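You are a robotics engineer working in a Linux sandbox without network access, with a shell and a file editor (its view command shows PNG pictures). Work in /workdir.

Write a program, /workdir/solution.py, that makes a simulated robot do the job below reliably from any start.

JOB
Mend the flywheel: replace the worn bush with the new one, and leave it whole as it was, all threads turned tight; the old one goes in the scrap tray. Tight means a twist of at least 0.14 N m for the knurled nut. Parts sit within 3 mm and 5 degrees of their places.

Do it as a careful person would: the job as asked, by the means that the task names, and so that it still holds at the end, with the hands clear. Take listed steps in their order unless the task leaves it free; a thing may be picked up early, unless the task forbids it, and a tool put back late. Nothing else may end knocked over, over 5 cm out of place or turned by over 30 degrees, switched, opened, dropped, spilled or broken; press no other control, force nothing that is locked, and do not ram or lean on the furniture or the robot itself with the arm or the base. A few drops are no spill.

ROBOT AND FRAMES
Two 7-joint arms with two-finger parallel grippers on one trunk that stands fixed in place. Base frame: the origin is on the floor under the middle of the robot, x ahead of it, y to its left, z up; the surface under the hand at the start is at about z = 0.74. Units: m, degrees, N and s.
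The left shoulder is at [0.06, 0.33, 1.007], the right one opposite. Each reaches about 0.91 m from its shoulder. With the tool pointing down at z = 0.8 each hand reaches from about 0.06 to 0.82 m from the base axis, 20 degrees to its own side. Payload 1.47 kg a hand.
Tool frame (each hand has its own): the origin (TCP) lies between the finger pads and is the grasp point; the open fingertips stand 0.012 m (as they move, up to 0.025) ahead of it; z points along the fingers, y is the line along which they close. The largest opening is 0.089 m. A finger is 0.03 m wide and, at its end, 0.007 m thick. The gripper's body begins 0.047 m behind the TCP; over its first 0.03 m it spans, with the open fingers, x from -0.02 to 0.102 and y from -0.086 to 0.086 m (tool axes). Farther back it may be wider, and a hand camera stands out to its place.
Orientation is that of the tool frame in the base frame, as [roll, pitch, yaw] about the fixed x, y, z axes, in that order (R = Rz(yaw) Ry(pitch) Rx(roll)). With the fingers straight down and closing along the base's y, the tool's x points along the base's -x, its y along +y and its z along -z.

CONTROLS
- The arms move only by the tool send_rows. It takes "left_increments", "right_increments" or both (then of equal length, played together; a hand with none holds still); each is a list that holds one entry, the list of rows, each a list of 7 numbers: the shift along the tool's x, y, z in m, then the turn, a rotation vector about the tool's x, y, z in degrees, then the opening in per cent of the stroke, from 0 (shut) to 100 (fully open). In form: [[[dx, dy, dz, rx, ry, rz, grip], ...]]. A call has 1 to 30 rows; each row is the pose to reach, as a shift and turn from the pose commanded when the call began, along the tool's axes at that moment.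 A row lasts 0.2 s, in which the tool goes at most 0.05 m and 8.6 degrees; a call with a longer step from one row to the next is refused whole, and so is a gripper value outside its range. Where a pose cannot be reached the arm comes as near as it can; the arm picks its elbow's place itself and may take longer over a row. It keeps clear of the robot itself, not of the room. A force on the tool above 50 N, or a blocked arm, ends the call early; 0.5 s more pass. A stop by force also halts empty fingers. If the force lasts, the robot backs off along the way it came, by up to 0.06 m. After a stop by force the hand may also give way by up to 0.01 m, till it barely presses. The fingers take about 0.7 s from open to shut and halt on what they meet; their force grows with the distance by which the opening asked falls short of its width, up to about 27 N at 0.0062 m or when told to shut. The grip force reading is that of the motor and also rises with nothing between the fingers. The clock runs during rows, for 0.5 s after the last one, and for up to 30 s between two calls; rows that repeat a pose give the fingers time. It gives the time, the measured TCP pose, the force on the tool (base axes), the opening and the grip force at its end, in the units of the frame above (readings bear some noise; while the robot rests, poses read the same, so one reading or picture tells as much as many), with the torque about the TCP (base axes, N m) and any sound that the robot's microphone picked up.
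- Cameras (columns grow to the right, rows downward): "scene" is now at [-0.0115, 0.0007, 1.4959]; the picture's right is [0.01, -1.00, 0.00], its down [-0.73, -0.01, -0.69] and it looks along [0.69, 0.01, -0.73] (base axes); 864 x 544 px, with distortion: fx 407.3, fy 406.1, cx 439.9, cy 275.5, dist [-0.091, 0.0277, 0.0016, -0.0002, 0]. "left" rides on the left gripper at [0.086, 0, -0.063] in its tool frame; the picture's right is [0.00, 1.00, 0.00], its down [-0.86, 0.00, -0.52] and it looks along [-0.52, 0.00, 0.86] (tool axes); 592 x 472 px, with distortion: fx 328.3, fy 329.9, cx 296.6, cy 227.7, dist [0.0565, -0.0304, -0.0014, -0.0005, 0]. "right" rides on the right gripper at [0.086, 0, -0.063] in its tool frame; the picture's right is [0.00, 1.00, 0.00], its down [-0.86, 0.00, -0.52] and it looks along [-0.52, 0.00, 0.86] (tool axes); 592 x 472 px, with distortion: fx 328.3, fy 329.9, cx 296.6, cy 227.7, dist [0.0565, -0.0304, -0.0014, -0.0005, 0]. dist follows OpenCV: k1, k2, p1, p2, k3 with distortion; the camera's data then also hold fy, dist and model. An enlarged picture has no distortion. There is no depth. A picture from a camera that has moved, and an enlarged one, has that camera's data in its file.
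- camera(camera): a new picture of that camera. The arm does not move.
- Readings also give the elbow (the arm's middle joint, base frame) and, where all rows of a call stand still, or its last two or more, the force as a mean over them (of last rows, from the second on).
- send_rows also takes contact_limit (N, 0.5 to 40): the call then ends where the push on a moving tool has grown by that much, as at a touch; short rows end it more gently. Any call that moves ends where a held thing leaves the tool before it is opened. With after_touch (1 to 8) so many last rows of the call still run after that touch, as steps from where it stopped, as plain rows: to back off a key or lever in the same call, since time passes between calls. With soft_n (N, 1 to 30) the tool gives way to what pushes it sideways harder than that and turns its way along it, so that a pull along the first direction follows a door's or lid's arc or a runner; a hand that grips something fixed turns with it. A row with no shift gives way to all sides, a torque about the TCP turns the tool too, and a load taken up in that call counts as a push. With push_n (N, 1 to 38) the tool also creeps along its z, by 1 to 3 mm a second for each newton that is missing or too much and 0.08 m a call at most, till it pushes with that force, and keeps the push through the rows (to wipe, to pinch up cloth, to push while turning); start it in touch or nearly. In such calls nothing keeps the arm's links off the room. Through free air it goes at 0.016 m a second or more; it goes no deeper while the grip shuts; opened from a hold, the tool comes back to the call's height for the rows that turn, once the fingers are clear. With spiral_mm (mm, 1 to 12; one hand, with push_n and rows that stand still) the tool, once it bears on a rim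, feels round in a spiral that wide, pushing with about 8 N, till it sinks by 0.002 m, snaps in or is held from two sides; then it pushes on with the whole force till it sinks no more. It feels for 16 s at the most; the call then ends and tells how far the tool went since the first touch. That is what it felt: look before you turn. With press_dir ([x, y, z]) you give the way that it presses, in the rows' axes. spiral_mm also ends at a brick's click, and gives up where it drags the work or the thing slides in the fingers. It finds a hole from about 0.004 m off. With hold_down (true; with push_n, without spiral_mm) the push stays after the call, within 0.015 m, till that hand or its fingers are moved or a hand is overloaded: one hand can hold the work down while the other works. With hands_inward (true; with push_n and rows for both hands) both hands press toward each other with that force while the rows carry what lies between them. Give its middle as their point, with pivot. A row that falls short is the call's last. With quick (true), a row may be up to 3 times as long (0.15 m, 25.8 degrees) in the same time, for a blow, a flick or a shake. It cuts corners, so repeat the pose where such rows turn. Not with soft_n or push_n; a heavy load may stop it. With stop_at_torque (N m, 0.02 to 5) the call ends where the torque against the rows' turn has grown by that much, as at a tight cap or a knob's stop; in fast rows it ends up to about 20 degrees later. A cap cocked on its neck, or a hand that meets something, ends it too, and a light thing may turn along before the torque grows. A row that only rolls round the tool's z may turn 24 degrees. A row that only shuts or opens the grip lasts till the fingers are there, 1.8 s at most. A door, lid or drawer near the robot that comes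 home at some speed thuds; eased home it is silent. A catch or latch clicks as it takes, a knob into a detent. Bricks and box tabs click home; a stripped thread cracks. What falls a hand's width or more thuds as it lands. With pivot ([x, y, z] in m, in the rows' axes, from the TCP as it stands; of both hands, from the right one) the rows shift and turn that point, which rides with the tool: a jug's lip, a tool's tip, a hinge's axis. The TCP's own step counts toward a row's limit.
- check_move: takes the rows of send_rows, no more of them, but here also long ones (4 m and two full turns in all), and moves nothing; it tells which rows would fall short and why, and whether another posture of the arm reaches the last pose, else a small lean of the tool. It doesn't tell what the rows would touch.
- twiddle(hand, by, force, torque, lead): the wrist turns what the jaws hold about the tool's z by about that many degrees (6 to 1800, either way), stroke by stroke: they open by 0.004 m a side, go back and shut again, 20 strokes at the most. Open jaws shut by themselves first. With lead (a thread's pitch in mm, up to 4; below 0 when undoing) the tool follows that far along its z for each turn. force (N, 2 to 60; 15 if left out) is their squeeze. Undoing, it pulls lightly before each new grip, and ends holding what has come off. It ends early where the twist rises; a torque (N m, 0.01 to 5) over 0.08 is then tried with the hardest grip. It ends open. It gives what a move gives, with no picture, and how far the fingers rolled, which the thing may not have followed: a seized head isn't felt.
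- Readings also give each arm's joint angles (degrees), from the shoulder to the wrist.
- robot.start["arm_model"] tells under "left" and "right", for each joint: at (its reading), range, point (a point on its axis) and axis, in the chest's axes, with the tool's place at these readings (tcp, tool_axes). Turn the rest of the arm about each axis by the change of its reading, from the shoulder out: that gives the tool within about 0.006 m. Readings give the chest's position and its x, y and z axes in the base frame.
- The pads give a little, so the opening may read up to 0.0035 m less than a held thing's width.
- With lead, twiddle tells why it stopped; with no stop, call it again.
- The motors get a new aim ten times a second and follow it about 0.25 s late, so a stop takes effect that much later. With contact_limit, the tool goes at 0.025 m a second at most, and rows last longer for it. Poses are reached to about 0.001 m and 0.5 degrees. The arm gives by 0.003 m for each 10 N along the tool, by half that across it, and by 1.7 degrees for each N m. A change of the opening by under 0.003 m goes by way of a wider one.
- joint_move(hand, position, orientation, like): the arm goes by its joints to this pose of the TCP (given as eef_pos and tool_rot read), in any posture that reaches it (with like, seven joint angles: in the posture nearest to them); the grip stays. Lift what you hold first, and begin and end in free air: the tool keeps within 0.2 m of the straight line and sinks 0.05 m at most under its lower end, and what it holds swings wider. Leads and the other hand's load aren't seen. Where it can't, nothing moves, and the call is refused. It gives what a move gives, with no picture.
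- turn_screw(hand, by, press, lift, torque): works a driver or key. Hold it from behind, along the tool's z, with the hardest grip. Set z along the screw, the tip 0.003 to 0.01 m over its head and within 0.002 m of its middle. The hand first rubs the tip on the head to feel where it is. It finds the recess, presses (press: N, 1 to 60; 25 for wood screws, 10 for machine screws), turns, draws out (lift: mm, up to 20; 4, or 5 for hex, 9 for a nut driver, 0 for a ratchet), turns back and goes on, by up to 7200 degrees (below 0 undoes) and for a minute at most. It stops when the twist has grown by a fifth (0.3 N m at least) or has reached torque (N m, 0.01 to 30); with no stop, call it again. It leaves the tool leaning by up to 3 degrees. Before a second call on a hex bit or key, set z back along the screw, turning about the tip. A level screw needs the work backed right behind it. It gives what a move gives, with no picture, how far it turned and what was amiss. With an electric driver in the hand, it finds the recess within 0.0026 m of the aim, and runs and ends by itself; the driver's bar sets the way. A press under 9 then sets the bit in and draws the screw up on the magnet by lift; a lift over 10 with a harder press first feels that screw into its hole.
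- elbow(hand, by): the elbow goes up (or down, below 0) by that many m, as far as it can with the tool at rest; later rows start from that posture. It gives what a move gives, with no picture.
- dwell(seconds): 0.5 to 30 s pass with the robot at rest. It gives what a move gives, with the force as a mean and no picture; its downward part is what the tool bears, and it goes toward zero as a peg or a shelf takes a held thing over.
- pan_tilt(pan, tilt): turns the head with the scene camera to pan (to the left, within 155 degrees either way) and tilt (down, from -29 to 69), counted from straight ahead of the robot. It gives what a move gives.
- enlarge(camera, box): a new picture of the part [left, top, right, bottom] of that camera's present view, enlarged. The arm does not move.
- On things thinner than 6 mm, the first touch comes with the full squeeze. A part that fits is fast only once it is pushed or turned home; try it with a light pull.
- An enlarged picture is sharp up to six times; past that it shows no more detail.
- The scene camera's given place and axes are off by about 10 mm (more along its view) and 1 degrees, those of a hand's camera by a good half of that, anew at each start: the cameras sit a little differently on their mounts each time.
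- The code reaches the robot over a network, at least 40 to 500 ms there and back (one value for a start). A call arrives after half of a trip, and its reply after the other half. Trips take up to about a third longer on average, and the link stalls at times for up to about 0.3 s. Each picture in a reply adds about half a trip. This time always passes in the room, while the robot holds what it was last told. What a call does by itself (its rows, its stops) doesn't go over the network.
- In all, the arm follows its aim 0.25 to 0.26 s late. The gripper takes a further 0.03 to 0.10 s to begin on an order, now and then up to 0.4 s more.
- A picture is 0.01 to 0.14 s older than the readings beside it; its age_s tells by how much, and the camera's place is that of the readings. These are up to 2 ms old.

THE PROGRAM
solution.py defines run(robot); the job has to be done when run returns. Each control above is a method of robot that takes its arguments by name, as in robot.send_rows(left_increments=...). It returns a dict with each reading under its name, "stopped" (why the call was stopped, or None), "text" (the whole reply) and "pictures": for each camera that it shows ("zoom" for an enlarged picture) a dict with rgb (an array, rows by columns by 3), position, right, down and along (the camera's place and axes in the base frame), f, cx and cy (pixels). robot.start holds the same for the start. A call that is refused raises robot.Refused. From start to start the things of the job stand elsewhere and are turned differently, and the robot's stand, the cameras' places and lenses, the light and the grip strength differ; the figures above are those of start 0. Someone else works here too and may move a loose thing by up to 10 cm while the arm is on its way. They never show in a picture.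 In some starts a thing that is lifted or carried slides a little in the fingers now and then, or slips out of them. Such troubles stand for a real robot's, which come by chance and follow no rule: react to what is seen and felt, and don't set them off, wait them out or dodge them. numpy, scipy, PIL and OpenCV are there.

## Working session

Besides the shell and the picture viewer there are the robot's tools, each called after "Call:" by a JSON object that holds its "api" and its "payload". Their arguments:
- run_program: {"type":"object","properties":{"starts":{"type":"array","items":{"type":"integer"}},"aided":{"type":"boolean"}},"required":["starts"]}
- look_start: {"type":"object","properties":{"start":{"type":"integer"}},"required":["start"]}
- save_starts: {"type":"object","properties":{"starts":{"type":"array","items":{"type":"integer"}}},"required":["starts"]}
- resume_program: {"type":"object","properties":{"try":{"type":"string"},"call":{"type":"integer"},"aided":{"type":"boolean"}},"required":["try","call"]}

Start 0 reads:
t: 0.0
left_eef_pos: [0.4476, 0.2617, 1.1098]
left_tool_rot: [-180.0, 0.0, -180.0]
left_wrist_force: [0.2, -0.9, 0.3]
left_moment: [0.02, 0.04, -0.02]
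left_finger_gap: 0.0889
left_gripper_force: 0.0
left_joint angles: [60.2, -22.0, -39.8, 109.4, -13.9, 87.9, -156.9]
left_elbow: [0.0531, 0.4086, 1.2942]
right_eef_pos: [0.4306, -0.1697, 1.0346]
right_tool_rot: [180.0, 0.0, 180.0]
right_wrist_force: [-0.7, -0.8, -0.8]
right_moment: [0.03, 0.01, 0.0]
right_finger_gap: 0.089
right_gripper_force: 0.1
right_joint angles: [82.5, -24.4, -49.6, 120.3, -18.9, 76.8, -140.0]
right_elbow: [0.0883, -0.4262, 1.2843]
chest position: [0.0, 0.0002, 1.0072]
chest axes: [[1.0, 0.0004, 0.0], [-0.0004, 1.0, 0.0], [0.0, 0.0, 1.0]]
head pan, tilt: [0.5, 46.5]
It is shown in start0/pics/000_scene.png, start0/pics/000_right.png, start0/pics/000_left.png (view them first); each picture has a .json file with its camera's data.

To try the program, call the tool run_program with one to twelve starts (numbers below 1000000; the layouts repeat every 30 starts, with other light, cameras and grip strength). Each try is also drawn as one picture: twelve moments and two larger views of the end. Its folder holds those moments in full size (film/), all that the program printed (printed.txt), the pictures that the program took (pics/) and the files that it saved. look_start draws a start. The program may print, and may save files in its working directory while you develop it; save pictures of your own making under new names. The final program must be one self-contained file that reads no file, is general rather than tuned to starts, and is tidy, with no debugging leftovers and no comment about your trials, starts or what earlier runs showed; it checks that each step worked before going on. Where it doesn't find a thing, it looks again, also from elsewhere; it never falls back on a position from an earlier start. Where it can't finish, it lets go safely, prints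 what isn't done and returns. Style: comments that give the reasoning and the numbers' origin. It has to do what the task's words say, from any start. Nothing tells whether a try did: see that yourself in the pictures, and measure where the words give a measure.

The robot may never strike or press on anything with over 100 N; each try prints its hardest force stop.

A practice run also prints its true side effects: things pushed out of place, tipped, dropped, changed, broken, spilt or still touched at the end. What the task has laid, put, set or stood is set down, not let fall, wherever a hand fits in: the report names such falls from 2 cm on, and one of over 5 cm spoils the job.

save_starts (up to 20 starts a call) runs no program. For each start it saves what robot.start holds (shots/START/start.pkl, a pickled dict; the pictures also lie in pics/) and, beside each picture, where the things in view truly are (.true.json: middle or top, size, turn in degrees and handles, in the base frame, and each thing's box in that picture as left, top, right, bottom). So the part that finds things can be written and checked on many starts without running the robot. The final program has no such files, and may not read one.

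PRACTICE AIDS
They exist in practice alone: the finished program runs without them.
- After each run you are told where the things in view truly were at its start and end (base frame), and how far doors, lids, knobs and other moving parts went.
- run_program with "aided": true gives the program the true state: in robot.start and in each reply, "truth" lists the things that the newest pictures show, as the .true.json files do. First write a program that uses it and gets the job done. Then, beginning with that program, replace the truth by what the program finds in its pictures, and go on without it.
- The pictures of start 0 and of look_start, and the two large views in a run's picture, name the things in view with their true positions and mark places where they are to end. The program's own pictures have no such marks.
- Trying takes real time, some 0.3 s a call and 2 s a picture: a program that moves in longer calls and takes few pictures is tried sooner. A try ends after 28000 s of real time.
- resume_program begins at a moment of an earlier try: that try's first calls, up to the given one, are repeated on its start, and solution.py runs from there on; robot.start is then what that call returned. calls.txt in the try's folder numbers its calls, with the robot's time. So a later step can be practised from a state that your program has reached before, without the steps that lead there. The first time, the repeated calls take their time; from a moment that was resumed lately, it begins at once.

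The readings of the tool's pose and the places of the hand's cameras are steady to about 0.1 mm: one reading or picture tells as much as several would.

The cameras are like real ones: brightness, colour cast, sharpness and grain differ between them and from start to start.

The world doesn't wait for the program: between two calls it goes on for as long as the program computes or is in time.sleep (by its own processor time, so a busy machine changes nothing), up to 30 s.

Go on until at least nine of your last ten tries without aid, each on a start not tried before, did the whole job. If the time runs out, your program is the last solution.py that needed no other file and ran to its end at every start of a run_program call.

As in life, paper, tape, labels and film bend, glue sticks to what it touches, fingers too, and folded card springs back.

```bash
cd /workdir; ls -laR . | head -50; cat start0/pics/*.json; nproc; free -g; python3 -V; python3 -c "import cv2, scipy, numpy; print(cv2.__version__, scipy.__version__, numpy.__version__)"; pip list 2>/dev/null
```

```text
.:
total 16
drwxr-xr-x  4 agent agent 4096 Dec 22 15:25 .
drwxr-xr-x 22 root  root  4096 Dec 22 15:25 ..
drwxr-xr-x  2 agent agent 4096 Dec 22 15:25 pics
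drwxr-xr-x  3 agent agent 4096 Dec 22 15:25 start0

./pics:
total 8
drwxr-xr-x 2 agent agent 4096 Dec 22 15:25 .
drwxr-xr-x 4 agent agent 4096 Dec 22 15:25 ..

./start0:
total 12
drwxr-xr-x 3 agent agent 4096 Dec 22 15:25 .
drwxr-xr-x 4 agent agent 4096 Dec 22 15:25 ..
drwxr-xr-x 2 agent agent 4096 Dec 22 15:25 pics

./start0/pics:
total 1164
drwxr-xr-x 2 agent agent   4096 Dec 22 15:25 .
drwxr-xr-x 3 agent agent   4096 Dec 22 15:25 ..
-rw-r--r-- 1 agent agent    276 Jan  1  1970 000_left.json
-rw-r--r-- 1 agent agent 325846 Jan  1  1970 000_left.png
-rw-r--r-- 1 agent agent    275 Jan  1  1970 000_right.json
-rw-r--r-- 1 agent agent 296047 Jan  1  1970 000_right.png
-rw-r--r-- 1 agent agent    273 Jan  1  1970 000_scene.json
-rw-r--r-- 1 agent agent 542313 Jan  1  1970 000_scene.png
{"position": [0.3616, 0.2612, 1.1736], "right": [-0.0022, 1.0, -0.0004], "down": [0.8552, 0.0021, 0.5184], "along": [0.5184, 0.0008, -0.8552], "f": 328.3, "cx": 296.6, "cy": 227.7, "fy": 329.9, "dist": [0.0565, -0.0304, -0.0014, -0.0005, 0], "model": "radial", "age_s": 0.036}{"position": [0.3444, -0.1699, 1.0975], "right": [-0.0026, 1.0, -0.0004], "down": [0.855, 0.0025, 0.5187], "along": [0.5187, 0.0009, -0.855], "f": 328.3, "cx": 296.6, "cy": 227.7, "fy": 329.9, "dist": [0.0565, -0.0304, -0.0014, -0.0005, 0], "model": "radial", "age_s": 0.021}{"position": [-0.0115, 0.0007, 1.4959], "right": [0.009, -1.0, 0.0], "down": [-0.7257, -0.0065, -0.6879], "along": [0.6879, 0.0062, -0.7258], "f": 407.3, "cx": 439.9, "cy": 275.5, "fy": 406.1, "dist": [-0.091, 0.0277, 0.0016, -0.0002, 0], "model": "radial", "age_s": 0.019}2
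               total        used        free      shared  buff/cache   available
Mem:               3           0           3           0           0           3
Swap:              0           0           0
Python 3.13.15
4.12.0 1.16.1 2.3.5
```

View /workdir/start0/pics/000_scene.png

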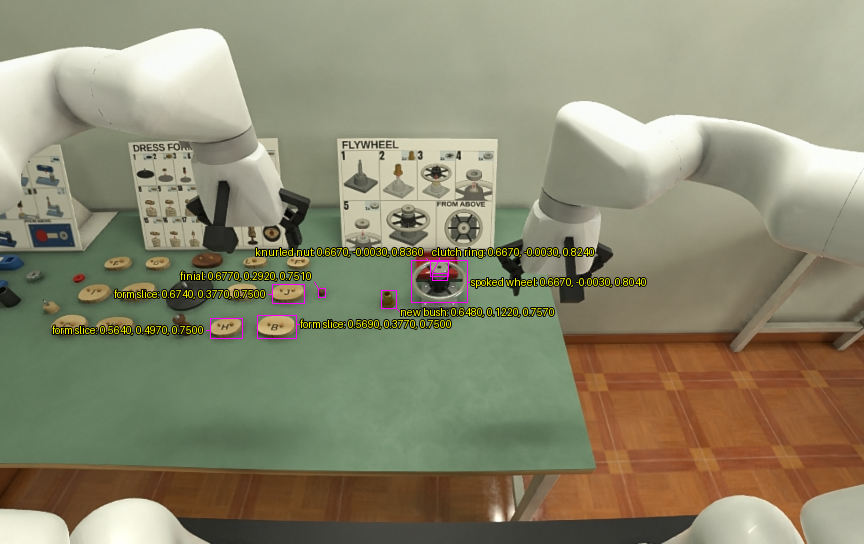

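View /workdir/start0/pics/000_right.png

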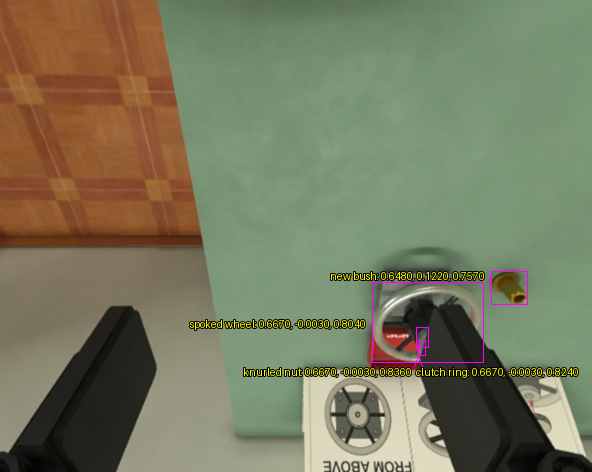

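View /workdir/start0/pics/000_left.png

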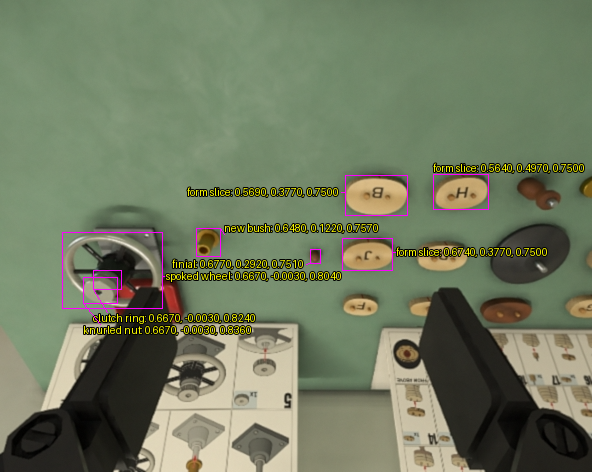

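Call:
{"api": "save_starts", "payload": {"starts": [0,1,2,3,4,5,6,7,8,9,10,11,12,13,14,15,16,17,18,19]}}

```text
shots/0: start.pkl, pics/000_scene.true.json, pics/000_right.true.json, pics/000_left.true.json
shots/1: start.pkl, pics/000_scene.true.json, pics/000_right.true.json, pics/000_left.true.json
shots/2: start.pkl, pics/000_scene.true.json, pics/000_right.true.json, pics/000_left.true.json
shots/3: start.pkl, pics/000_scene.true.json, pics/000_right.true.json, pics/000_left.true.json
shots/4: start.pkl, pics/000_scene.true.json, pics/000_right.true.json, pics/000_left.true.json
shots/5: start.pkl, pics/000_scene.true.json, pics/000_right.true.json, pics/000_left.true.json
shots/6: start.pkl, pics/000_scene.true.json, pics/000_right.true.json, pics/000_left.true.json
shots/7: start.pkl, pics/000_scene.true.json, pics/000_right.true.json, pics/000_left.true.json
shots/8: start.pkl, pics/000_scene.true.json, pics/000_right.true.json, pics/000_left.true.json
shots/9: start.pkl, pics/000_scene.true.json, pics/000_right.true.json, pics/000_left.true.json
shots/10: start.pkl, pics/000_scene.true.json, pics/000_right.true.json, pics/000_left.true.json
shots/11: start.pkl, pics/000_scene.true.json, pics/000_right.true.json, pics/000_left.true.json
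shots/12: start.pkl, pics/000_scene.true.json, pics/000_right.true.json, pics/000_left.true.json
shots/13: start.pkl, pics/000_scene.true.json, pics/000_right.true.json, pics/000_left.true.json
shots/14: start.pkl, pics/000_scene.true.json, pics/000_right.true.json, pics/000_left.true.json
shots/15: start.pkl, pics/000_scene.true.json, pics/000_right.true.json, pics/000_left.true.json
shots/16: start.pkl, pics/000_scene.true.json, pics/000_right.true.json, pics/000_left.true.json
shots/17: start.pkl, pics/000_scene.true.json, pics/000_right.true.json, pics/000_left.true.json
shots/18: start.pkl, pics/000_scene.true.json, pics/000_right.true.json, pics/000_left.true.json
shots/19: start.pkl, pics/000_scene.true.json, pics/000_right.true.json, pics/000_left.true.json
```

Call:
{"api": "look_start", "payload": {"start": 1}}

```text
t: 0.0
left_eef_pos: [0.4438, 0.1314, 1.032]
left_tool_rot: [-180.0, 0.0, -180.0]
left_wrist_force: [0.7, 0.5, 0.4]
left_moment: [0.01, 0.01, 0.02]
left_finger_gap: 0.0889
left_gripper_force: 0.1
left_joint angles: [52.2, -9.8, -23.0, 115.9, -4.0, 73.2, -149.2]
left_elbow: [0.0761, 0.3439, 1.3031]
right_eef_pos: [0.4122, -0.2651, 1.1299]
right_tool_rot: [-180.0, 0.0, -179.9]
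right_wrist_force: [-0.5, 0.7, -0.3]
right_moment: [-0.01, 0.02, 0.0]
right_finger_gap: 0.0886
right_gripper_force: 0.2
right_joint angles: [80.5, -38.5, -45.4, 110.1, -26.6, 98.2, -142.0]
right_elbow: [0.0712, -0.4866, 1.2617]
chest position: [0.0001, -0.0001, 1.007]
chest axes: [[1.0, 0.0004, 0.0], [-0.0004, 1.0, 0.0], [0.0, 0.0, 1.0]]
head pan, tilt: [-1.2, 50.7]
pictures: runs/002_start1/pics/000_scene.png, runs/002_start1/pics/000_right.png, runs/002_start1/pics/000_left.png
```

Call:
{"api": "save_starts", "payload": {"starts": [20,21,22,23,24,25,26,27,28,29]}}

```text
shots/20: start.pkl, pics/000_scene.true.json, pics/000_right.true.json, pics/000_left.true.json
shots/21: start.pkl, pics/000_scene.true.json, pics/000_right.true.json, pics/000_left.true.json
shots/22: start.pkl, pics/000_scene.true.json, pics/000_right.true.json, pics/000_left.true.json
shots/23: start.pkl, pics/000_scene.true.json, pics/000_right.true.json, pics/000_left.true.json
shots/24: start.pkl, pics/000_scene.true.json, pics/000_right.true.json, pics/000_left.true.json
shots/25: start.pkl, pics/000_scene.true.json, pics/000_right.true.json, pics/000_left.true.json
shots/26: start.pkl, pics/000_scene.true.json, pics/000_right.true.json, pics/000_left.true.json
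shots/27: start.pkl, pics/000_scene.true.json, pics/000_right.true.json, pics/000_left.true.json
shots/28: start.pkl, pics/000_scene.true.json, pics/000_right.true.json, pics/000_left.true.json
shots/29: start.pkl, pics/000_scene.true.json, pics/000_right.true.json, pics/000_left.true.json
```

```bash
cd /workdir; cat shots/0/pics/000_scene.true.json; echo; ls shots/0/pics; python3 -c "
import pickle
s=pickle.load(open('shots/0/start.pkl','rb'))
for k,v in s.items():
    if k=='pictures':
        for c,p in v.items(): print(c,{a:(b if a!='rgb' else b.shape) for a,b in p.items()})
    else: print(repr(k),':',v)
"
```

```text
{"time_s": 0.0, "things": [{"name": "new bush", "centre": [0.648, 0.122, 0.757], "size": [0.035, 0.035, 0.035], "yaw": 49.0, "tilt": 0, "foot_top_z": [0.74, 0.775], "box": [381, 290, 396, 308]}, {"name": "spoked wheel", "centre": [0.667, -0.003, 0.804], "size": [0.134, 0.132, 0.032], "yaw": -90.0, "tilt": 0, "foot_top_z": [0.788, 0.82], "box": [411, 260, 467, 302]}, {"name": "clutch ring", "centre": [0.667, -0.003, 0.824], "size": [0.036, 0.036, 0.008], "yaw": -90.0, "tilt": 0, "foot_top_z": [0.82, 0.828], "box": [432, 273, 447, 280]}, {"name": "knurled nut", "centre": [0.667, -0.003, 0.836], "size": [0.04, 0.04, 0.016], "yaw": -90.0, "tilt": 0, "foot_top_z": [0.828, 0.844], "box": [430, 261, 448, 276]}, {"name": "form slice", "centre": [0.569, 0.377, 0.75], "size": [0.087, 0.056, 0.02], "yaw": -94.0, "tilt": 0, "foot_top_z": [0.74, 0.76], "box": [257, 315, 296, 338]}, {"name": "finial", "centre": [0.677, 0.292, 0.751], "size": [0.017, 0.017, 0.022], "yaw": -90.0, "tilt": 0, "foot_top_z": [0.74, 0.762], "box": [318, 288, 325, 297]}, {"name": "form slice", "centre": [0.674, 0.377, 0.75], "size": [0.079, 0.053, 0.02], "yaw": -87.0, "tilt": 0, "foot_top_z":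 [0.74, 0.76], "box": [272, 284, 304, 303]}, {"name": "form slice", "centre": [0.564, 0.497, 0.75], "size": [0.07, 0.048, 0.02], "yaw": -85.0, "tilt": 0, "foot_top_z": [0.74, 0.76], "box": [210, 318, 242, 338]}]}
000_left.json
000_left.png
000_left.true.json
000_right.json
000_right.png
000_right.true.json
000_scene.json
000_scene.png
000_scene.true.json
'stopped' : None
'text' : t: 0.0
left_eef_pos: [0.4476, 0.2617, 1.1098]
left_tool_rot: [-180.0, 0.0, -180.0]
left_wrist_force: [0.2, -0.9, 0.3]
left_moment: [0.02, 0.04, -0.02]
left_finger_gap: 0.0889
left_gripper_force: 0.0
left_joint angles: [60.2, -22.0, -39.8, 109.4, -13.9, 87.9, -156.9]
left_elbow: [0.0531, 0.4086, 1.2942]
right_eef_pos: [0.4306, -0.1697, 1.0346]
right_tool_rot: [180.0, 0.0, 180.0]
right_wrist_force: [-0.7, -0.8, -0.8]
right_moment: [0.03, 0.01, 0.0]
right_finger_gap: 0.089
right_gripper_force: 0.1
right_joint angles: [82.5, -24.4, -49.6, 120.3, -18.9, 76.8, -140.0]
right_elbow: [0.0883, -0.4262, 1.2843]
chest position: [0.0, 0.0002, 1.0072]
chest axes: [[1.0, 0.0004, 0.0], [-0.0004, 1.0, 0.0], [0.0, 0.0, 1.0]]
head pan, tilt: [0.5, 46.5]
't' : 0.0
'left_eef_pos' : [0.4476, 0.2617, 1.1098]
'left_tool_rot' : [-180.0, 0.0, -180.0]
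'left_wrist_force' : [0.2, -0.9, 0.3]
'left_moment' : [0.02, 0.04, -0.02]
'left_finger_gap' : 0.0889
'left_gripper_force' : 0.0
'left_joint angles' : [60.2, -22.0, -39.8, 109.4, -13.9, 87.9, -156.9]
'left_elbow' : [0.0531, 0.4086, 1.2942]
'right_eef_pos' : [0.4306, -0.1697, 1.0346]
'right_tool_rot' : [180.0, 0.0, 180.0]
'right_wrist_force' : [-0.7, -0.8, -0.8]
'right_moment' : [0.03, 0.01, 0.0]
'right_finger_gap' : 0.089
'right_gripper_force' : 0.1
'right_joint angles' : [82.5, -24.4, -49.6, 120.3, -18.9, 76.8, -140.0]
'right_elbow' : [0.0883, -0.4262, 1.2843]
'chest position' : [0.0, 0.0002, 1.0072]
'chest axes' : [[1.0, 0.0004, 0.0], [-0.0004, 1.0, 0.0], [0.0, 0.0, 1.0]]
'head pan, tilt' : [0.5, 46.5]
scene {'position': array([-1.1500e-02,  7.0000e-04,  1.4959e+00]), 'right': array([ 0.009, -1.   ,  0.   ]), 'down': array([-0.7257, -0.0065, -0.6879]), 'along': array([ 0.6879,  0.0062, -0.7258]), 'f': 407.3, 'cx': 439.9, 'cy': 275.5, 'fy': 406.1, 'dist': array([-0.091 ,  0.0277,  0.0016, -0.0002,  0.    ]), 'model': 'radial', 'age_s': 0.019, 'rgb': (544, 864, 3)}
right {'position': array([ 0.3444, -0.1699,  1.0975]), 'right': array([-2.6e-03,  1.0e+00, -4.0e-04]), 'down': array([0.855 , 0.0025, 0.5187]), 'along': array([ 0.5187,  0.0009, -0.855 ]), 'f': 328.3, 'cx': 296.6, 'cy': 227.7, 'fy': 329.9, 'dist': array([ 0.0565, -0.0304, -0.0014, -0.0005,  0.    ]), 'model': 'radial', 'age_s': 0.021, 'rgb': (472, 592, 3)}
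left {'position': array([0.3616, 0.2612, 1.1736]), 'right': array([-2.2e-03,  1.0e+00, -4.0e-04]), 'down': array([0.8552, 0.0021, 0.5184]), 'along': array([ 5.184e-01,  8.000e-04, -8.552e-01]), 'f': 328.3, 'cx': 296.6, 'cy': 227.7, 'fy': 329.9, 'dist': array([ 0.0565, -0.0304, -0.0014, -0.0005,  0.    ]), 'model': 'radial', 'age_s': 0.036, 'rgb': (472, 592, 3)}
'arm_model' : {'left': {'at': [60.23, -22.03, -39.76, 109.4, -13.89, 87.93, -156.89], 'range': [[-175.0, 175.0], [-116.0, 118.0], [-175.0, 175.0], [-3.0, 181.0], [-175.0, 175.0], [-95.0, 178.0], [-175.0, 175.0]], 'point': [[0.06, 0.33, 0.0], [0.06, 0.33, 0.0], [0.0054, 0.4254, 0.2716], [0.0532, 0.4096, 0.2868], [0.3778, 0.2914, 0.3496], [0.3778, 0.2914, 0.3496], [0.4477, 0.2616, 0.2526]], 'axis': [[0.0, 0.0, -1.0], [0.868, 0.4966, 0.0], [0.1862, -0.3255, -0.927], [0.3728, 0.8964, -0.2399], [-0.9193, 0.392, 0.036], [0.3922, 0.9199, 0.0], [-0.0001, 0.0, 1.0]], 'slides': [False, False, False, False, False, False, False], 'tcp': [0.4477, 0.2616, 0.1028], 'tool_axes': [[-1.0, -0.0003, -0.0001], [-0.0003, 1.0, 0.0], [0.0001, 0.0, -1.0]]}, 'right': {'at': [82.46, -24.41, -49.59, 120.29, -18.86, 76.82, -140.03], 'range': [[-175.0, 175.0], [-116.0, 118.0], [-175.0, 175.0], [-3.0, 181.0], [-175.0, 175.0], [-95.0, 178.0], [-175.0, 175.0]], 'point': [[0.06, -0.33, 0.0], [0.06, -0.33, 0.0], [0.0441, -0.45, 0.2668], [0.0878, -0.4246, 0.2809], [0.3722, -0.2187, 0.2742], [0.3722, -0.2187, 0.2742], [0.4305, -0.1699, 0.1772]], 'axis': [[0.0, 0.0, 1.0], [-0.9914, 0.1312, 0.0], [-0.0542, -0.4097, 0.9106], [-0.5516, 0.7724, 0.3147], [0.746, 0.6257, -0.228], [-0.6426, 0.7662, 0.0], [0.0001, 0.0001, -1.0]], 'slides': [False, False, False, False, False, False, False], 'tcp': [0.4305, -0.1699, 0.0274], 'tool_axes': [[-1.0, -0.0003, -0.0001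], [-0.0003, 1.0, 0.0001], [0.0001, 0.0001, -1.0]]}}
```

View /workdir/runs/002_start1/pics/000_scene.png

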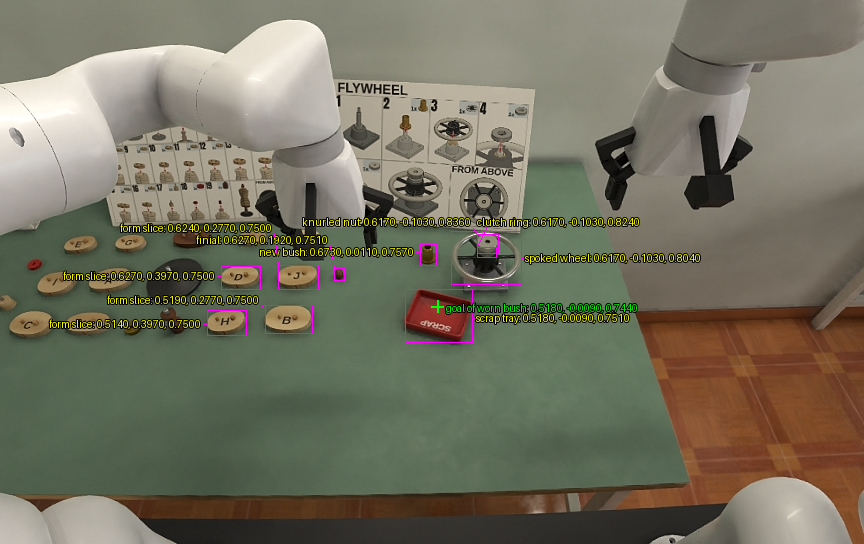

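```bash
cd /workdir; cat > tab.py <<'E'
import json,pickle,numpy as np
from PIL import Image
ims=[]
for s in range(30):
    T={}
    for c in ['scene','left','right']:
        for t in json.load(open(f'shots/{s}/pics/000_{c}.true.json'))['things']:
            T[(t['name'],tuple(t['centre']))]=t
    st=pickle.load(open(f'shots/{s}/start.pkl','rb'))
    print(s, st['left_eef_pos'],st['right_eef_pos'],st['head pan, tilt'],st['chest position'])
    for (n,c),t in T.items():
        if n not in('form slice','clutch ring'): print('    ',n,c,t['size'],t['yaw'],t['foot_top_z'], {k:v for k,v in t.items() if k not in ('name','centre','size','yaw','tilt','foot_top_z','box')})
    ims.append(st['pictures']['scene']['rgb'])
for k in range(3):
    rows=[np.hstack([np.array(Image.fromarray(ims[min(29,k*12+r*3+c)]).resize((640,403))) for c in range(3)]) for r in range(4)]
    Image.fromarray(np.vstack(rows)).save(f'pics/m{k}.png')
E
python3 tab.py
```

```text
0 [0.4476, 0.2617, 1.1098] [0.4306, -0.1697, 1.0346] [0.5, 46.5] [0.0, 0.0002, 1.0072]
     new bush (0.648, 0.122, 0.757) [0.035, 0.035, 0.035] 49.0 [0.74, 0.775] {}
     spoked wheel (0.667, -0.003, 0.804) [0.134, 0.132, 0.032] -90.0 [0.788, 0.82] {}
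     knurled nut (0.667, -0.003, 0.836) [0.04, 0.04, 0.016] -90.0 [0.828, 0.844] {}
     finial (0.677, 0.292, 0.751) [0.017, 0.017, 0.022] -90.0 [0.74, 0.762] {}Traceback (most recent call last):
  File "/workdir/tab.py", line 8, in <module>
    T[(t['name'],tuple(t['centre']))]=t
                       ~^^^^^^^^^^
KeyError: 'centre'
```

View /workdir/pics/m0.png

```text
The path /workdir/pics/m0.png does not exist. Please provide a valid path.
```

```bash
cd /workdir; cat shots/1/pics/000_scene.true.json; echo; cat > tab.py <<'E'
import json,pickle,numpy as np
from PIL import Image
ims=[]
for s in range(30):
    T={}
    for c in ['scene','left','right']:
        for t in json.load(open(f'shots/{s}/pics/000_{c}.true.json'))['things']:
            if 'centre' in t: T[(t['name'],tuple(t['centre']))]=t
    st=pickle.load(open(f'shots/{s}/start.pkl','rb'))
    o=[]; oth=set()
    for (n,c),t in T.items():
        if n in('new bush','spoked wheel','scrap tray'): o.append(f"{n.split()[1]} {c} y{t['yaw']:.0f}"+(f" {t['size']}" if s<4 else ''))
        else: oth.add(n)
    print(s,' | '.join(sorted(o)), oth-{'knurled nut','clutch ring','form slice','finial'})
    ims.append(st['pictures']['scene']['rgb'])
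for k in range(3):
    rows=[np.hstack([np.array(Image.fromarray(ims[min(29,k*12+r*3+c)]).resize((640,403))) for c in range(3)]) for r in range(4)]
    Image.fromarray(np.vstack(rows)).save(f'pics/m{k}.png')
E
python3 tab.py
```

```text
{"time_s": 0.0, "things": [{"name": "new bush", "centre": [0.673, 0.011, 0.757], "size": [0.035, 0.035, 0.035], "yaw": 110.0, "tilt": 0, "foot_top_z": [0.74, 0.775], "box": [420, 244, 436, 265]}, {"name": "spoked wheel", "centre": [0.617, -0.103, 0.804], "size": [0.134, 0.132, 0.032], "yaw": -90.0, "tilt": 0, "foot_top_z": [0.788, 0.82], "box": [451, 231, 521, 284]}, {"name": "clutch ring", "centre": [0.617, -0.103, 0.824], "size": [0.036, 0.036, 0.008], "yaw": -90.0, "tilt": 0, "foot_top_z": [0.82, 0.828], "box": [477, 247, 496, 257]}, {"name": "knurled nut", "centre": [0.617, -0.103, 0.836], "size": [0.04, 0.04, 0.016], "yaw": -90.0, "tilt": 0, "foot_top_z": [0.828, 0.844], "box": [477, 234, 498, 253]}, {"name": "scrap", "top": [0.518, -0.009, 0.744], "size": [0.104, 0.079], "yaw": 71.0}, {"name": "scrap tray", "centre": [0.518, -0.009, 0.751], "size": [0.11, 0.085, 0.022], "yaw": 71.0, "tilt": 0, "foot_top_z": [0.74, 0.762], "box": [405, 289, 472, 342]}, {"name": "form slice", "centre": [0.519, 0.277, 0.75], "size": [0.087, 0.056, 0.02], "yaw": -94.0, "tilt": 0, "foot_top_z": [0.74, 0.76], "box": [265, 305, 312, 333]}, {"name": "finial", "centre": [0.627, 0.192, 0.751], "size": [0.017, 0.017, 0.022], "yaw": -90.0, "tilt": 0, "foot_top_z": [0.74, 0.762], "box": [334, 268, 344, 280]}, {"name": "form slice", "centre": [0.624, 0.277, 0.75], "size": [0.079, 0.053, 0.02], "yaw": -87.0, "tilt": 0, "foot_top_z": [0.74, 0.76], "box": [278, 265, 318, 289]}, {"name": "form slice", "centre": [0.514, 0.397, 0.75], "size": [0.07, 0.048, 0.02], "yaw":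 -85.0, "tilt": 0, "foot_top_z": [0.74, 0.76], "box": [207, 310, 246, 335]}, {"name": "form slice", "centre": [0.627, 0.397, 0.75], "size": [0.077, 0.049, 0.02], "yaw": -93.0, "tilt": 0, "foot_top_z": [0.74, 0.76], "box": [221, 266, 260, 289]}, {"name": "form slice", "centre": [0.736, 0.277, 0.75], "size": [0.06, 0.04, 0.02], "yaw": -95.0, "tilt": 0, "foot_top_z": [0.74, 0.76]}]}
0 bush (0.648, 0.122, 0.757) y49 [0.035, 0.035, 0.035] | wheel (0.667, -0.003, 0.804) y-90 [0.134, 0.132, 0.032] set()
1 bush (0.673, 0.011, 0.757) y110 [0.035, 0.035, 0.035] | tray (0.518, -0.009, 0.751) y71 [0.11, 0.085, 0.022] | wheel (0.617, -0.103, 0.804) y-90 [0.134, 0.132, 0.032] set()
2 bush (0.484, -0.061, 0.757) y-157 [0.035, 0.035, 0.035] | tray (0.55, 0.126, 0.751) y102 [0.11, 0.085, 0.022] | wheel (0.617, -0.053, 0.804) y-90 [0.134, 0.132, 0.032] set()
3 bush (0.526, -0.098, 0.757) y-146 [0.035, 0.035, 0.035] | tray (0.502, 0.094, 0.751) y-155 [0.11, 0.085, 0.022] | wheel (0.617, -0.103, 0.804) y-90 [0.134, 0.132, 0.032] set()
4 bush (0.547, -0.236, 0.757) y-179 | tray (0.614, -0.016, 0.751) y-159 | wheel (0.667, -0.203, 0.804) y-90 set()
5 bush (0.564, -0.164, 0.757) y122 | tray (0.641, -0.002, 0.751) y178 | wheel (0.717, -0.153, 0.804) y-90 set()
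6 bush (0.526, 0.099, 0.757) y-10 | wheel (0.667, -0.053, 0.804) y-90 set()
7 bush (0.746, -0.039, 0.757) y-32 | wheel (0.717, -0.153, 0.804) y-90 set()
8 bush (0.506, -0.18, 0.757) y37 | tray (0.584, 0.082, 0.751) y4 | wheel (0.617, -0.103, 0.804) y-90 set()
9 bush (0.611, 0.123, 0.757) y101 | tray (0.708, 0.193, 0.751) y-67 | wheel (0.667, -0.003, 0.804) y-90 set()
10 bush (0.54, 0.161, 0.757) y-37 | tray (0.555, 0.047, 0.751) y90 | wheel (0.617, -0.103, 0.804) y-90 set()
11 bush (0.496, -0.062, 0.757) y-79 | tray (0.7, -0.023, 0.751) y-71 | wheel (0.617, -0.203, 0.804) y-90 set()
12 bush (0.556, 0.104, 0.757) y178 | tray (0.535, -0.025, 0.751) y-44 | wheel (0.667, -0.053, 0.804) y-90 set()
13 bush (0.727, -0.095, 0.757) y18 | tray (0.649, 0.032, 0.751) y154 | wheel (0.667, -0.153, 0.804) y-90 set()
14 bush (0.545, 0.038, 0.757) y172 | wheel (0.617, -0.103, 0.804) y-90 set()
15 bush (0.524, 0.038, 0.757) y100 | tray (0.667, 0.061, 0.751) y-118 | wheel (0.667, -0.103, 0.804) y-90 set()
16 bush (0.47, -0.216, 0.757) y134 | tray (0.579, -0.076, 0.751) y-76 | wheel (0.617, -0.203, 0.804) y-90 set()
17 bush (0.553, 0.101, 0.757) y-36 | tray (0.7, 0.069, 0.751) y74 | wheel (0.667, -0.103, 0.804) y-90 set()
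18 bush (0.458, 0.079, 0.757) y-122 | tray (0.607, 0.094, 0.751) y64 | wheel (0.617, -0.053, 0.804) y-90 set()
19 bush (0.524, -0.048, 0.757) y-143 | tray (0.64, 0.06, 0.751) y-95 | wheel (0.617, -0.153, 0.804) y-90 set()
20 bush (0.578, 0.135, 0.757) y-56 | wheel (0.617, -0.103, 0.804) y-90 set()
21 bush (0.589, 0.008, 0.757) y-108 | wheel (0.717, -0.153, 0.804) y-90 set()
22 bush (0.529, -0.143, 0.757) y84 | tray (0.572, 0.012, 0.751) y-81 | wheel (0.617, -0.153, 0.804) y-90 set()
23 bush (0.692, -0.065, 0.757) y-39 | tray (0.582, -0.129, 0.751) y-105 | wheel (0.717, -0.153, 0.804) y-90 set()
24 bush (0.571, 0.006, 0.757) y-115 | wheel (0.617, -0.103, 0.804) y-90 set()
25 bush (0.642, -0.094, 0.757) y-112 | tray (0.5, 0.051, 0.751) y107 | wheel (0.617, -0.203, 0.804) y-90 set()
26 bush (0.685, 0.008, 0.757) y67 | tray (0.539, -0.034, 0.751) y-64 | wheel (0.667, -0.103, 0.804) y-90 set()
27 bush (0.655, -0.047, 0.757) y-78 | tray (0.488, -0.051, 0.751) y174 | wheel (0.667, -0.153, 0.804) y-90 set()
28 bush (0.569, 0.131, 0.757) y-42 | wheel (0.617, -0.053, 0.804) y-90 set()
29 bush (0.582, 0.03, 0.757) y121 | tray (0.591, -0.11, 0.751) y54 | wheel (0.717, -0.103, 0.804) y-90 set()
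```

View /workdir/pics/m0.png

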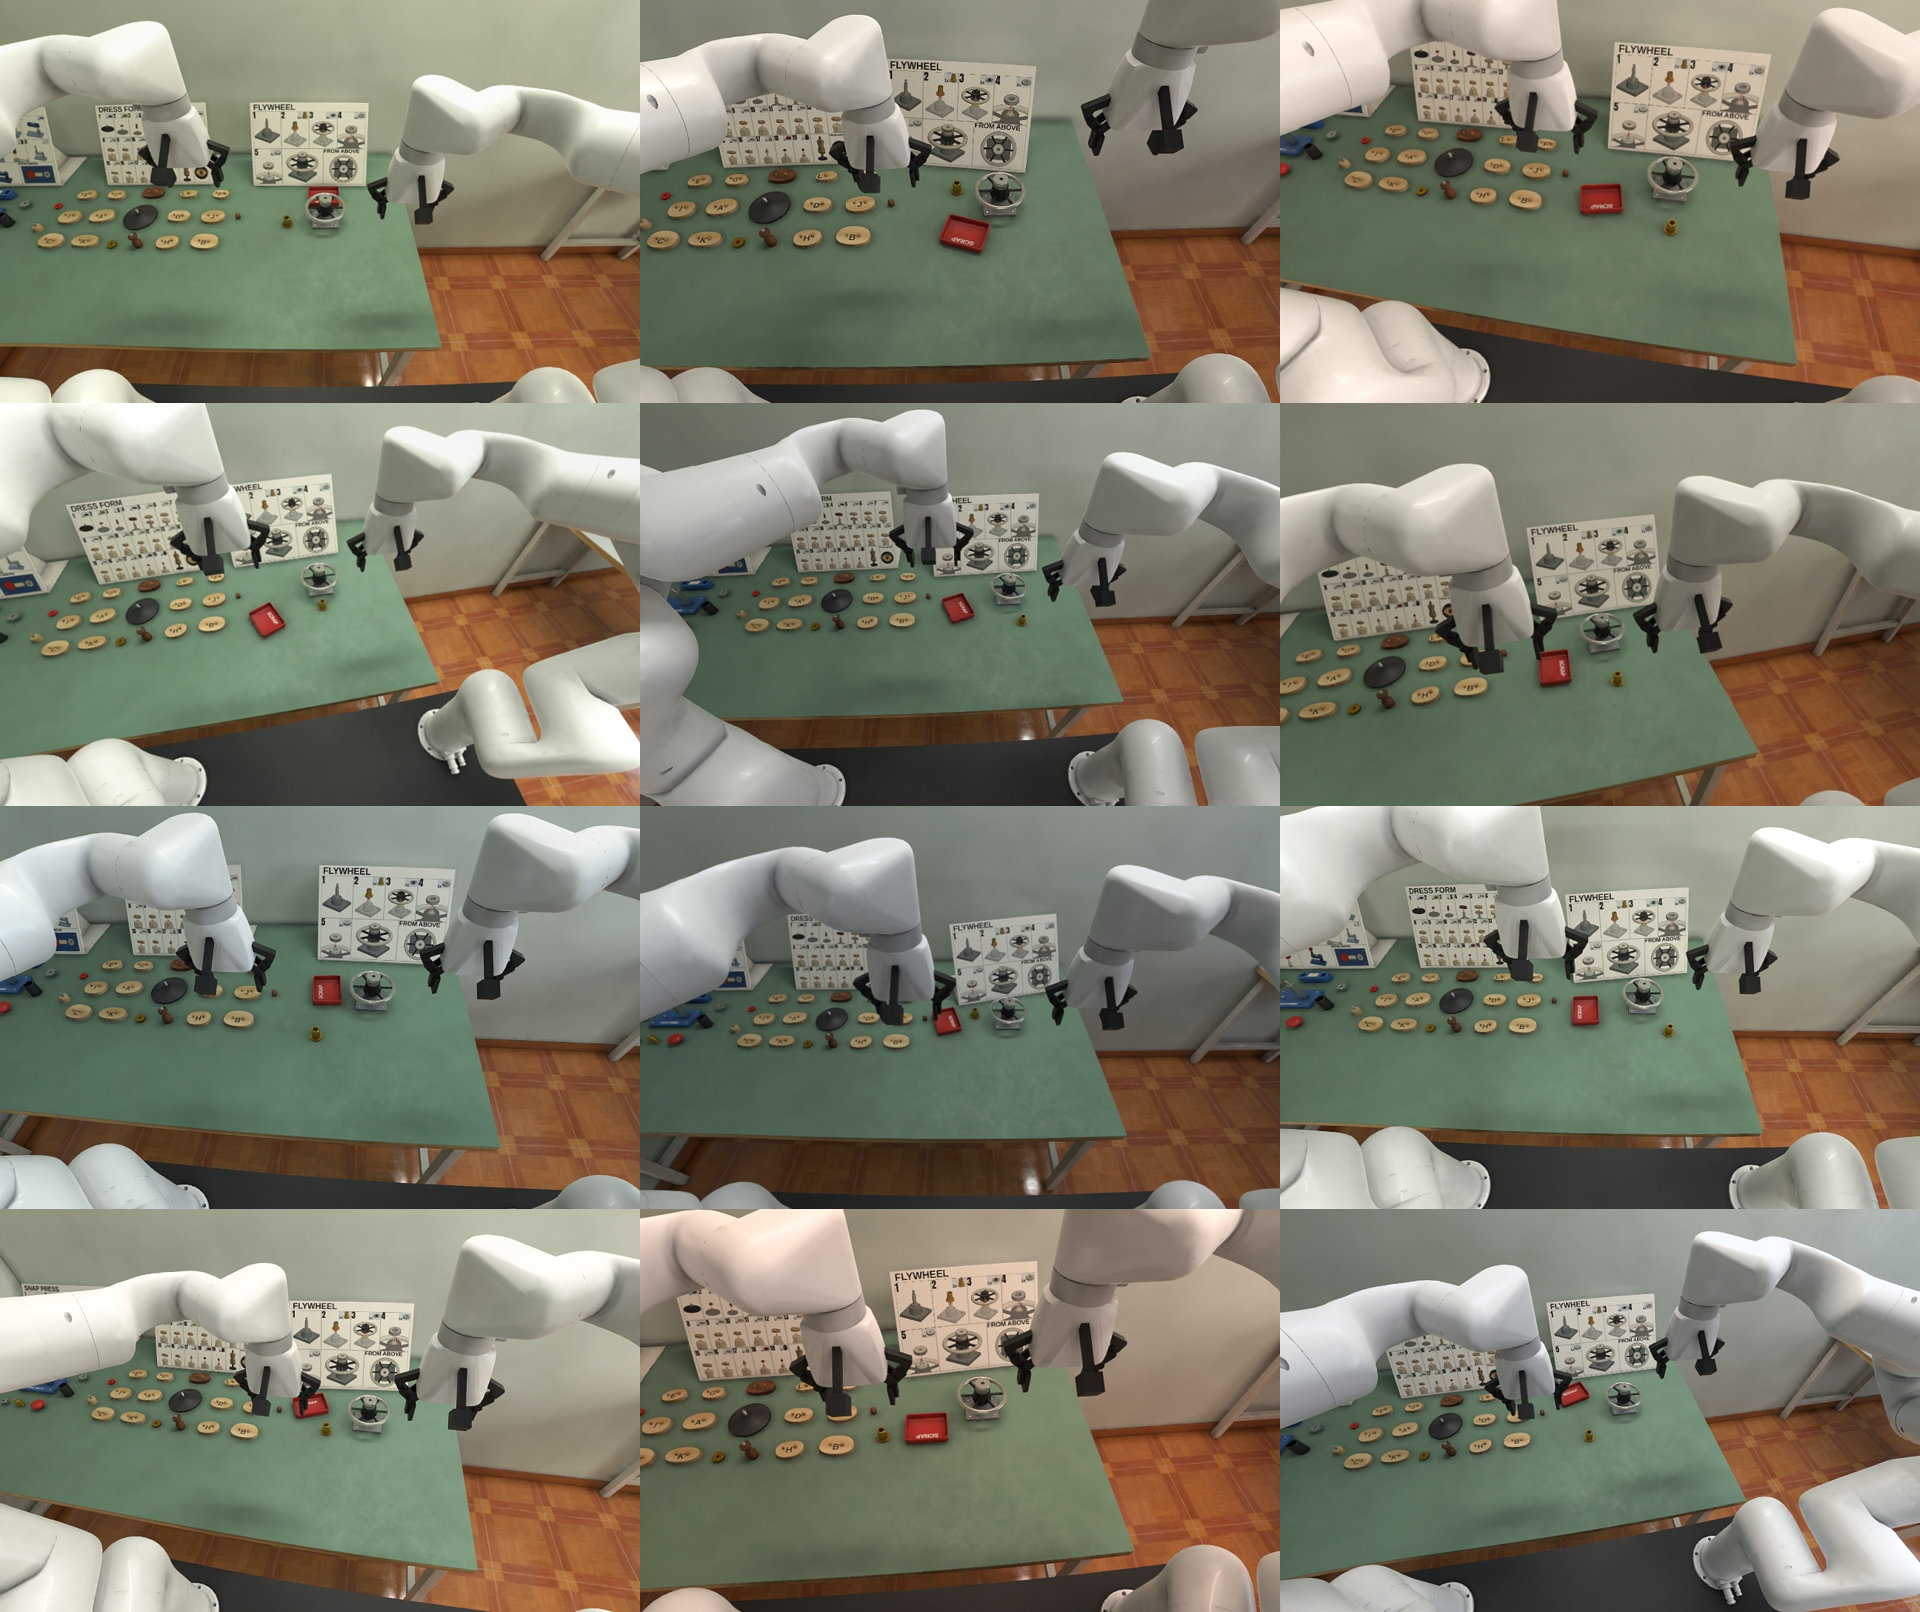

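```bash
cd /workdir; cat > lib0.py <<'E'
import numpy as np, cv2, pickle
from scipy.spatial.transform import Rotation as Rot
def Rrpy(r): return Rot.from_euler('xyz', r, degrees=True).as_matrix()
def Rz(a): return Rot.from_euler('z', a, degrees=True).as_matrix()
def Ry(a): return Rot.from_euler('y', a, degrees=True).as_matrix()
def Rx(a): return Rot.from_euler('x', a, degrees=True).as_matrix()
DOWN=np.diag([-1.,1,-1])
def down(yaw=0,pitch=0): return Rz(yaw)@DOWN@Ry(pitch)
class Arm:
    def __init__(s,robot,side):
        s.r=robot; s.side=side; s.take(robot.start); s.sync(); s.g=100 if s.gap>0.085 else (0 if s.last[side+'_gripper_force']>8 else s.gap/0.089*100)
    def take(s,o):
        s.last=o; k=s.side
        s.p=np.array(o[k+'_eef_pos']); s.R=Rrpy(o[k+'_tool_rot']); s.gap=o[k+'_finger_gap']; s.F=np.array(o[k+'_wrist_force']); return o
    def sync(s): s.cp=s.p.copy(); s.cR=s.R.copy()
    def show(s,tag=''):
        o=s.last;k=s.side
        extra=[l for l in o['text'].split('\n') if not l.startswith(('left_','right_','chest','head','t:'))]
        print(tag,'t',o['t'],s.p,o[k+'_tool_rot'],'F',s.F,'M',o[k+'_moment'],'gap',s.gap,o[k+'_gripper_force'],'q',o[k+'_joint angles'],'stop',o['stopped'],extra)
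    def rows(s,poses,**kw):
        rows=[]
        for p,R,g in poses:
            rows.append([*map(float,s.cR.T@(np.array(p)-s.cp)),*map(float,Rot.from_matrix(s.cR.T@R).as_rotvec(degrees=True)),float(g)])
        o=s.take(s.r.send_rows(**{s.side+'_increments':[rows]},**kw))
        s.g=poses[-1][2]
        if o['stopped'] or kw: s.sync()
        else: s.cp=np.array(poses[-1][0],float); s.cR=poses[-1][1]
        return o
    def go(s,p=None,R=None,g=None,step=0.04,ang=8,hold=0,**kw):
        p=s.cp if p is None else np.array(p,float); R=s.cR if R is None else R; g=s.g if g is None else g
        rv=Rot.from_matrix(s.cR.T@R).as_rotvec()
        n=int(max(1,np.ceil(np.linalg.norm(p-s.cp)/step),np.ceil(np.degrees(np.linalg.norm(rv))/ang)))
        P=[(s.cp+(p-s.cp)*i/n,s.cR@Rot.from_rotvec(rv*i/n).as_matrix(),g) for i in range(1,n+1)]+[(p,R,g)]*hold
        for i in range(0,len(P),30):
            o=s.rows(P[i:i+30],**kw)
            if o['stopped']: break
        return o
    def grip(s,w): return s.go(g=max(0,min(100,w/0.089*100)))
N=[0]
def snap(robot,cam,box=None,tag=''):
    o=robot.camera(camera=cam) if box is None else robot.enlarge(camera=cam,box=[int(b) for b in box])
    N[0]+=1
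    pickle.dump(o,open(f'snap{N[0]:02d}_{tag}.pkl','wb'))
    return o
def proj(c,P):
    P=np.atleast_2d(P)-c['position']; x=P@c['right']/(P@c['along']); y=P@c['down']/(P@c['along'])
    if c.get('dist') is not None:
        k1,k2,p1,p2,k3=c['dist']; r=x*x+y*y; d=1+k1*r+k2*r*r+k3*r**3
        x,y=x*d+2*p1*x*y+p2*(r+2*x*x),y*d+p1*(r+2*y*y)+2*p2*x*y
    return np.c_[c['cx']+c['f']*x,c['cy']+c.get('fy',c['f'])*y]
def things(o):
    t=o['truth']
    return t
def find(o,name):
    t=o['truth']
    if isinstance(t,dict): t=t.get('things',t)
    for x in t:
        if x['name']==name: return x
E
cat lib0.py > solution.py; cat >> solution.py <<'E'
def run(robot):
    print(robot.start['truth'])
    print([a for a in dir(robot) if not a.startswith('_')])
    R=Arm(robot,'right'); L=Arm(robot,'left')
    w=np.array(find(robot.start,'spoked wheel')['centre']); b=np.array(find(robot.start,'new bush')['centre'])
    L.go([0.35,0.4,1.1]); L.show(); print(L.last['text'], L.last['pictures'].keys())
    c=robot.start['pictures']['scene']
    snap(robot,'scene',[330,80,440,160],'card1')
    snap(robot,'scene',[425,90,535,170],'card2')
    snap(robot,'scene',[330,150,440,230],'card3')
    snap(robot,'scene',[425,155,535,235],'card4')
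    u,v=proj(c,w)[0]; o=snap(robot,'scene',[u-50,v-40,u+50,v+40],'wheel'); print(o['text'],{k:(v if k!='rgb' else v.shape) for k,v in o['pictures']['zoom'].items()})
    u,v=proj(c,b)[0]; snap(robot,'scene',[u-40,v-30,u+40,v+30],'bush')
    R.go([w[0],w[1],0.95]); R.show(); snap(robot,'right',tag='w95')
    R.go([w[0],w[1],0.89]); R.show(); snap(robot,'right',tag='w89')
    R.go([w[0]+0.04,w[1],0.89],down(0,20)); R.show(); snap(robot,'right',tag='w89')
    R.go([w[0],w[1],0.95],down(0)); 
    R.go([w[0]-0.17,w[1],0.95],down(90)); R.show()
    R.go([w[0]-0.17,w[1],0.95],down(179)); R.show()
    R.go([w[0]-0.12,w[1],0.80]); R.show();snap(robot,'right',tag='side')
E
```

```text
(no output)
```

Call:
{"api": "run_program", "payload": {"starts": [1], "aided": true}}

```text
start 1: the program ran to its end; ended at 17 s after 18 calls; force stops 0; side effects: none; picture: runs/004_start1/film.png
truly, at the start (base frame, m): new bush middle [0.673, 0.011, 0.757], turned 110.0 degrees; spoked wheel middle [0.617, -0.103, 0.804], turned -90.0 degrees; clutch ring middle [0.617, -0.103, 0.824], turned -90.0 degrees; knurled nut middle [0.617, -0.103, 0.836], turned -90.0 degrees; scrap top [0.518, -0.009, 0.744], turned 71.0 degrees; scrap tray middle [0.518, -0.009, 0.751], turned 71.0 degrees; form slice middle [0.519, 0.277, 0.75], turned -94.0 degrees; finial middle [0.627, 0.192, 0.751], turned -90.0 degrees; form slice middle [0.624, 0.277, 0.75], turned -87.0 degrees; form slice middle [0.514, 0.397, 0.75], turned -85.0 degrees; form slice middle [0.627, 0.397, 0.75], turned -93.0 degrees; form slice middle [0.736, 0.277, 0.75], turned -95.0 degrees
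truly, at the end (base frame, m): new bush middle [0.673, 0.011, 0.757], turned 110.0 degrees; spoked wheel middle [0.617, -0.103, 0.804], turned -90.0 degrees; clutch ring middle [0.617, -0.103, 0.824], turned -90.0 degrees; knurled nut middle [0.617, -0.103, 0.836], turned -90.0 degrees; scrap top [0.518, -0.009, 0.744], turned 71.0 degrees; scrap tray middle [0.518, -0.009, 0.751], turned 71.0 degrees; finial middle [0.627, 0.192, 0.751], turned -90.0 degrees; form slice middle [0.514, 0.397, 0.75], turned -85.0 degrees; form slice middle [0.519, 0.277, 0.75], turned -94.0 degrees; flywheel leaflet middle [0.862, 0.003, 0.873], turned -98.0 degrees; form slice middle [0.627, 0.397, 0.75], turned -93.0 degrees
.007]
chest axes: [[1.0, 0.0001, -0.0001], [-0.0001, 1.0, 0.0002], [0.0001, -0.0002, 1.0]]
head pan, tilt: [-1.2, 50.7] dict_keys([])
6.74 times; it has an f, cx and cy of its own {'position': array([-0.0161, -0.0018,  1.4896]), 'right': array([-0.0204, -0.9998,  0.    ]), 'down': array([-0.7735,  0.0158, -0.6337]), 'along': array([ 0.6335, -0.0129, -0.7736]), 'f': 3291.6, 'cx': 119.3, 'cy': 479.5, 'age_s': 0.041, 'rgb': (544, 864, 3)}
 t 6.5 [ 0.6179 -0.1032  0.9514] [-179.9, -0.1, -179.9] F [ 0.2  1.  -0.1] M [-0.02, 0.03, -0.07] gap 0.0886 0.1 q [160.8, -41.3, -119.5, 81.7, -35.9, 77.8, -137.4] stop None ["right joints allow a turn about the tool's z of: [320.0, -40.0]"]
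 t 7.9 [ 0.6176 -0.1033  0.8903] [-180.0, 0.0, -179.9] F [ 0.2  0.3 -0.1] M [0.0, -0.02, 0.0] gap 0.0886 0.1 q [160.9, -43.6, -123.1, 87.9, -38.1, 69.6, -135.8] stop None ["right joints allow a turn about the tool's z of: [320.0, -50.0]"]
 t 9.8 [ 0.6482 -0.1045  0.8897] [-180.0, -15.0, 179.8] F [ 0.1  0.5 -0.7] M [0.04, 0.02, 0.0] gap 0.0886 0.1 q [175.4, -67.0, -113.9, 46.4, -48.1, 101.9, -142.0] stop None ['right hand out of reach, approached as far as the arm can: row 3 (row 3: joint 1 at its end (1 is at the shoulder); short by 0.01 m and 5.0 degrees)', "right joints allow a turn about the tool's z of: [310.0, -30.0]"]
 t 14.6 [ 0.4535 -0.103   0.9328] [-175.3, 1.1, -101.2] F [ 0.4  0.1 -0.4] M [0.02, 0.02, -0.02] gap 0.0886 0.1 q [148.2, -102.8, -55.8, 120.5, -89.7, 125.2, -175.5] stop None ['right hand out of reach, approached as far as the arm can: row 11 (row 11: joint 7 at its end (1 is at the shoulder); short by 0.007 m and 4.0 degrees)', "right joints allow a turn about the tool's z of: [350.0, 0.0]"]
 t 15.5 [ 0.4534 -0.1029  0.9326] [-175.3, 0.9, -101.3] F [ 0.2 -0.2 -0.7] M [0.0, 0.01, -0.03] gap 0.0886 0.1 q [148.3, -102.6, -55.9, 120.4, -89.7, 125.3, -175.3] stop None ['right hand out of reach, approached as far as the arm can: row 1 (row 1: joint 7 at its end (1 is at the shoulder); short by 0.0 m and 7.0 degrees)', "right joints allow a turn about the tool's z of: [350.0, 0.0]"]
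 t 16.4 [ 0.4535 -0.1048  0.9275] [-175.3, 0.9, -101.3] F [-1.  -0.2  0.4] M [-0.05, -0.01, 0.01] gap 0.0886 0.0 q [146.5, -101.6, -57.6, 121.1, -88.9, 123.2, -175.6] stop None ['right hand out of reach, approached as far as the arm can: row 1 (row 1: joint 7 at its end (1 is at the shoulder); short by 0.033 m and 0.0 degrees)', "right joints allow a turn about the tool's z of: [350.0, 0.0]"]
```

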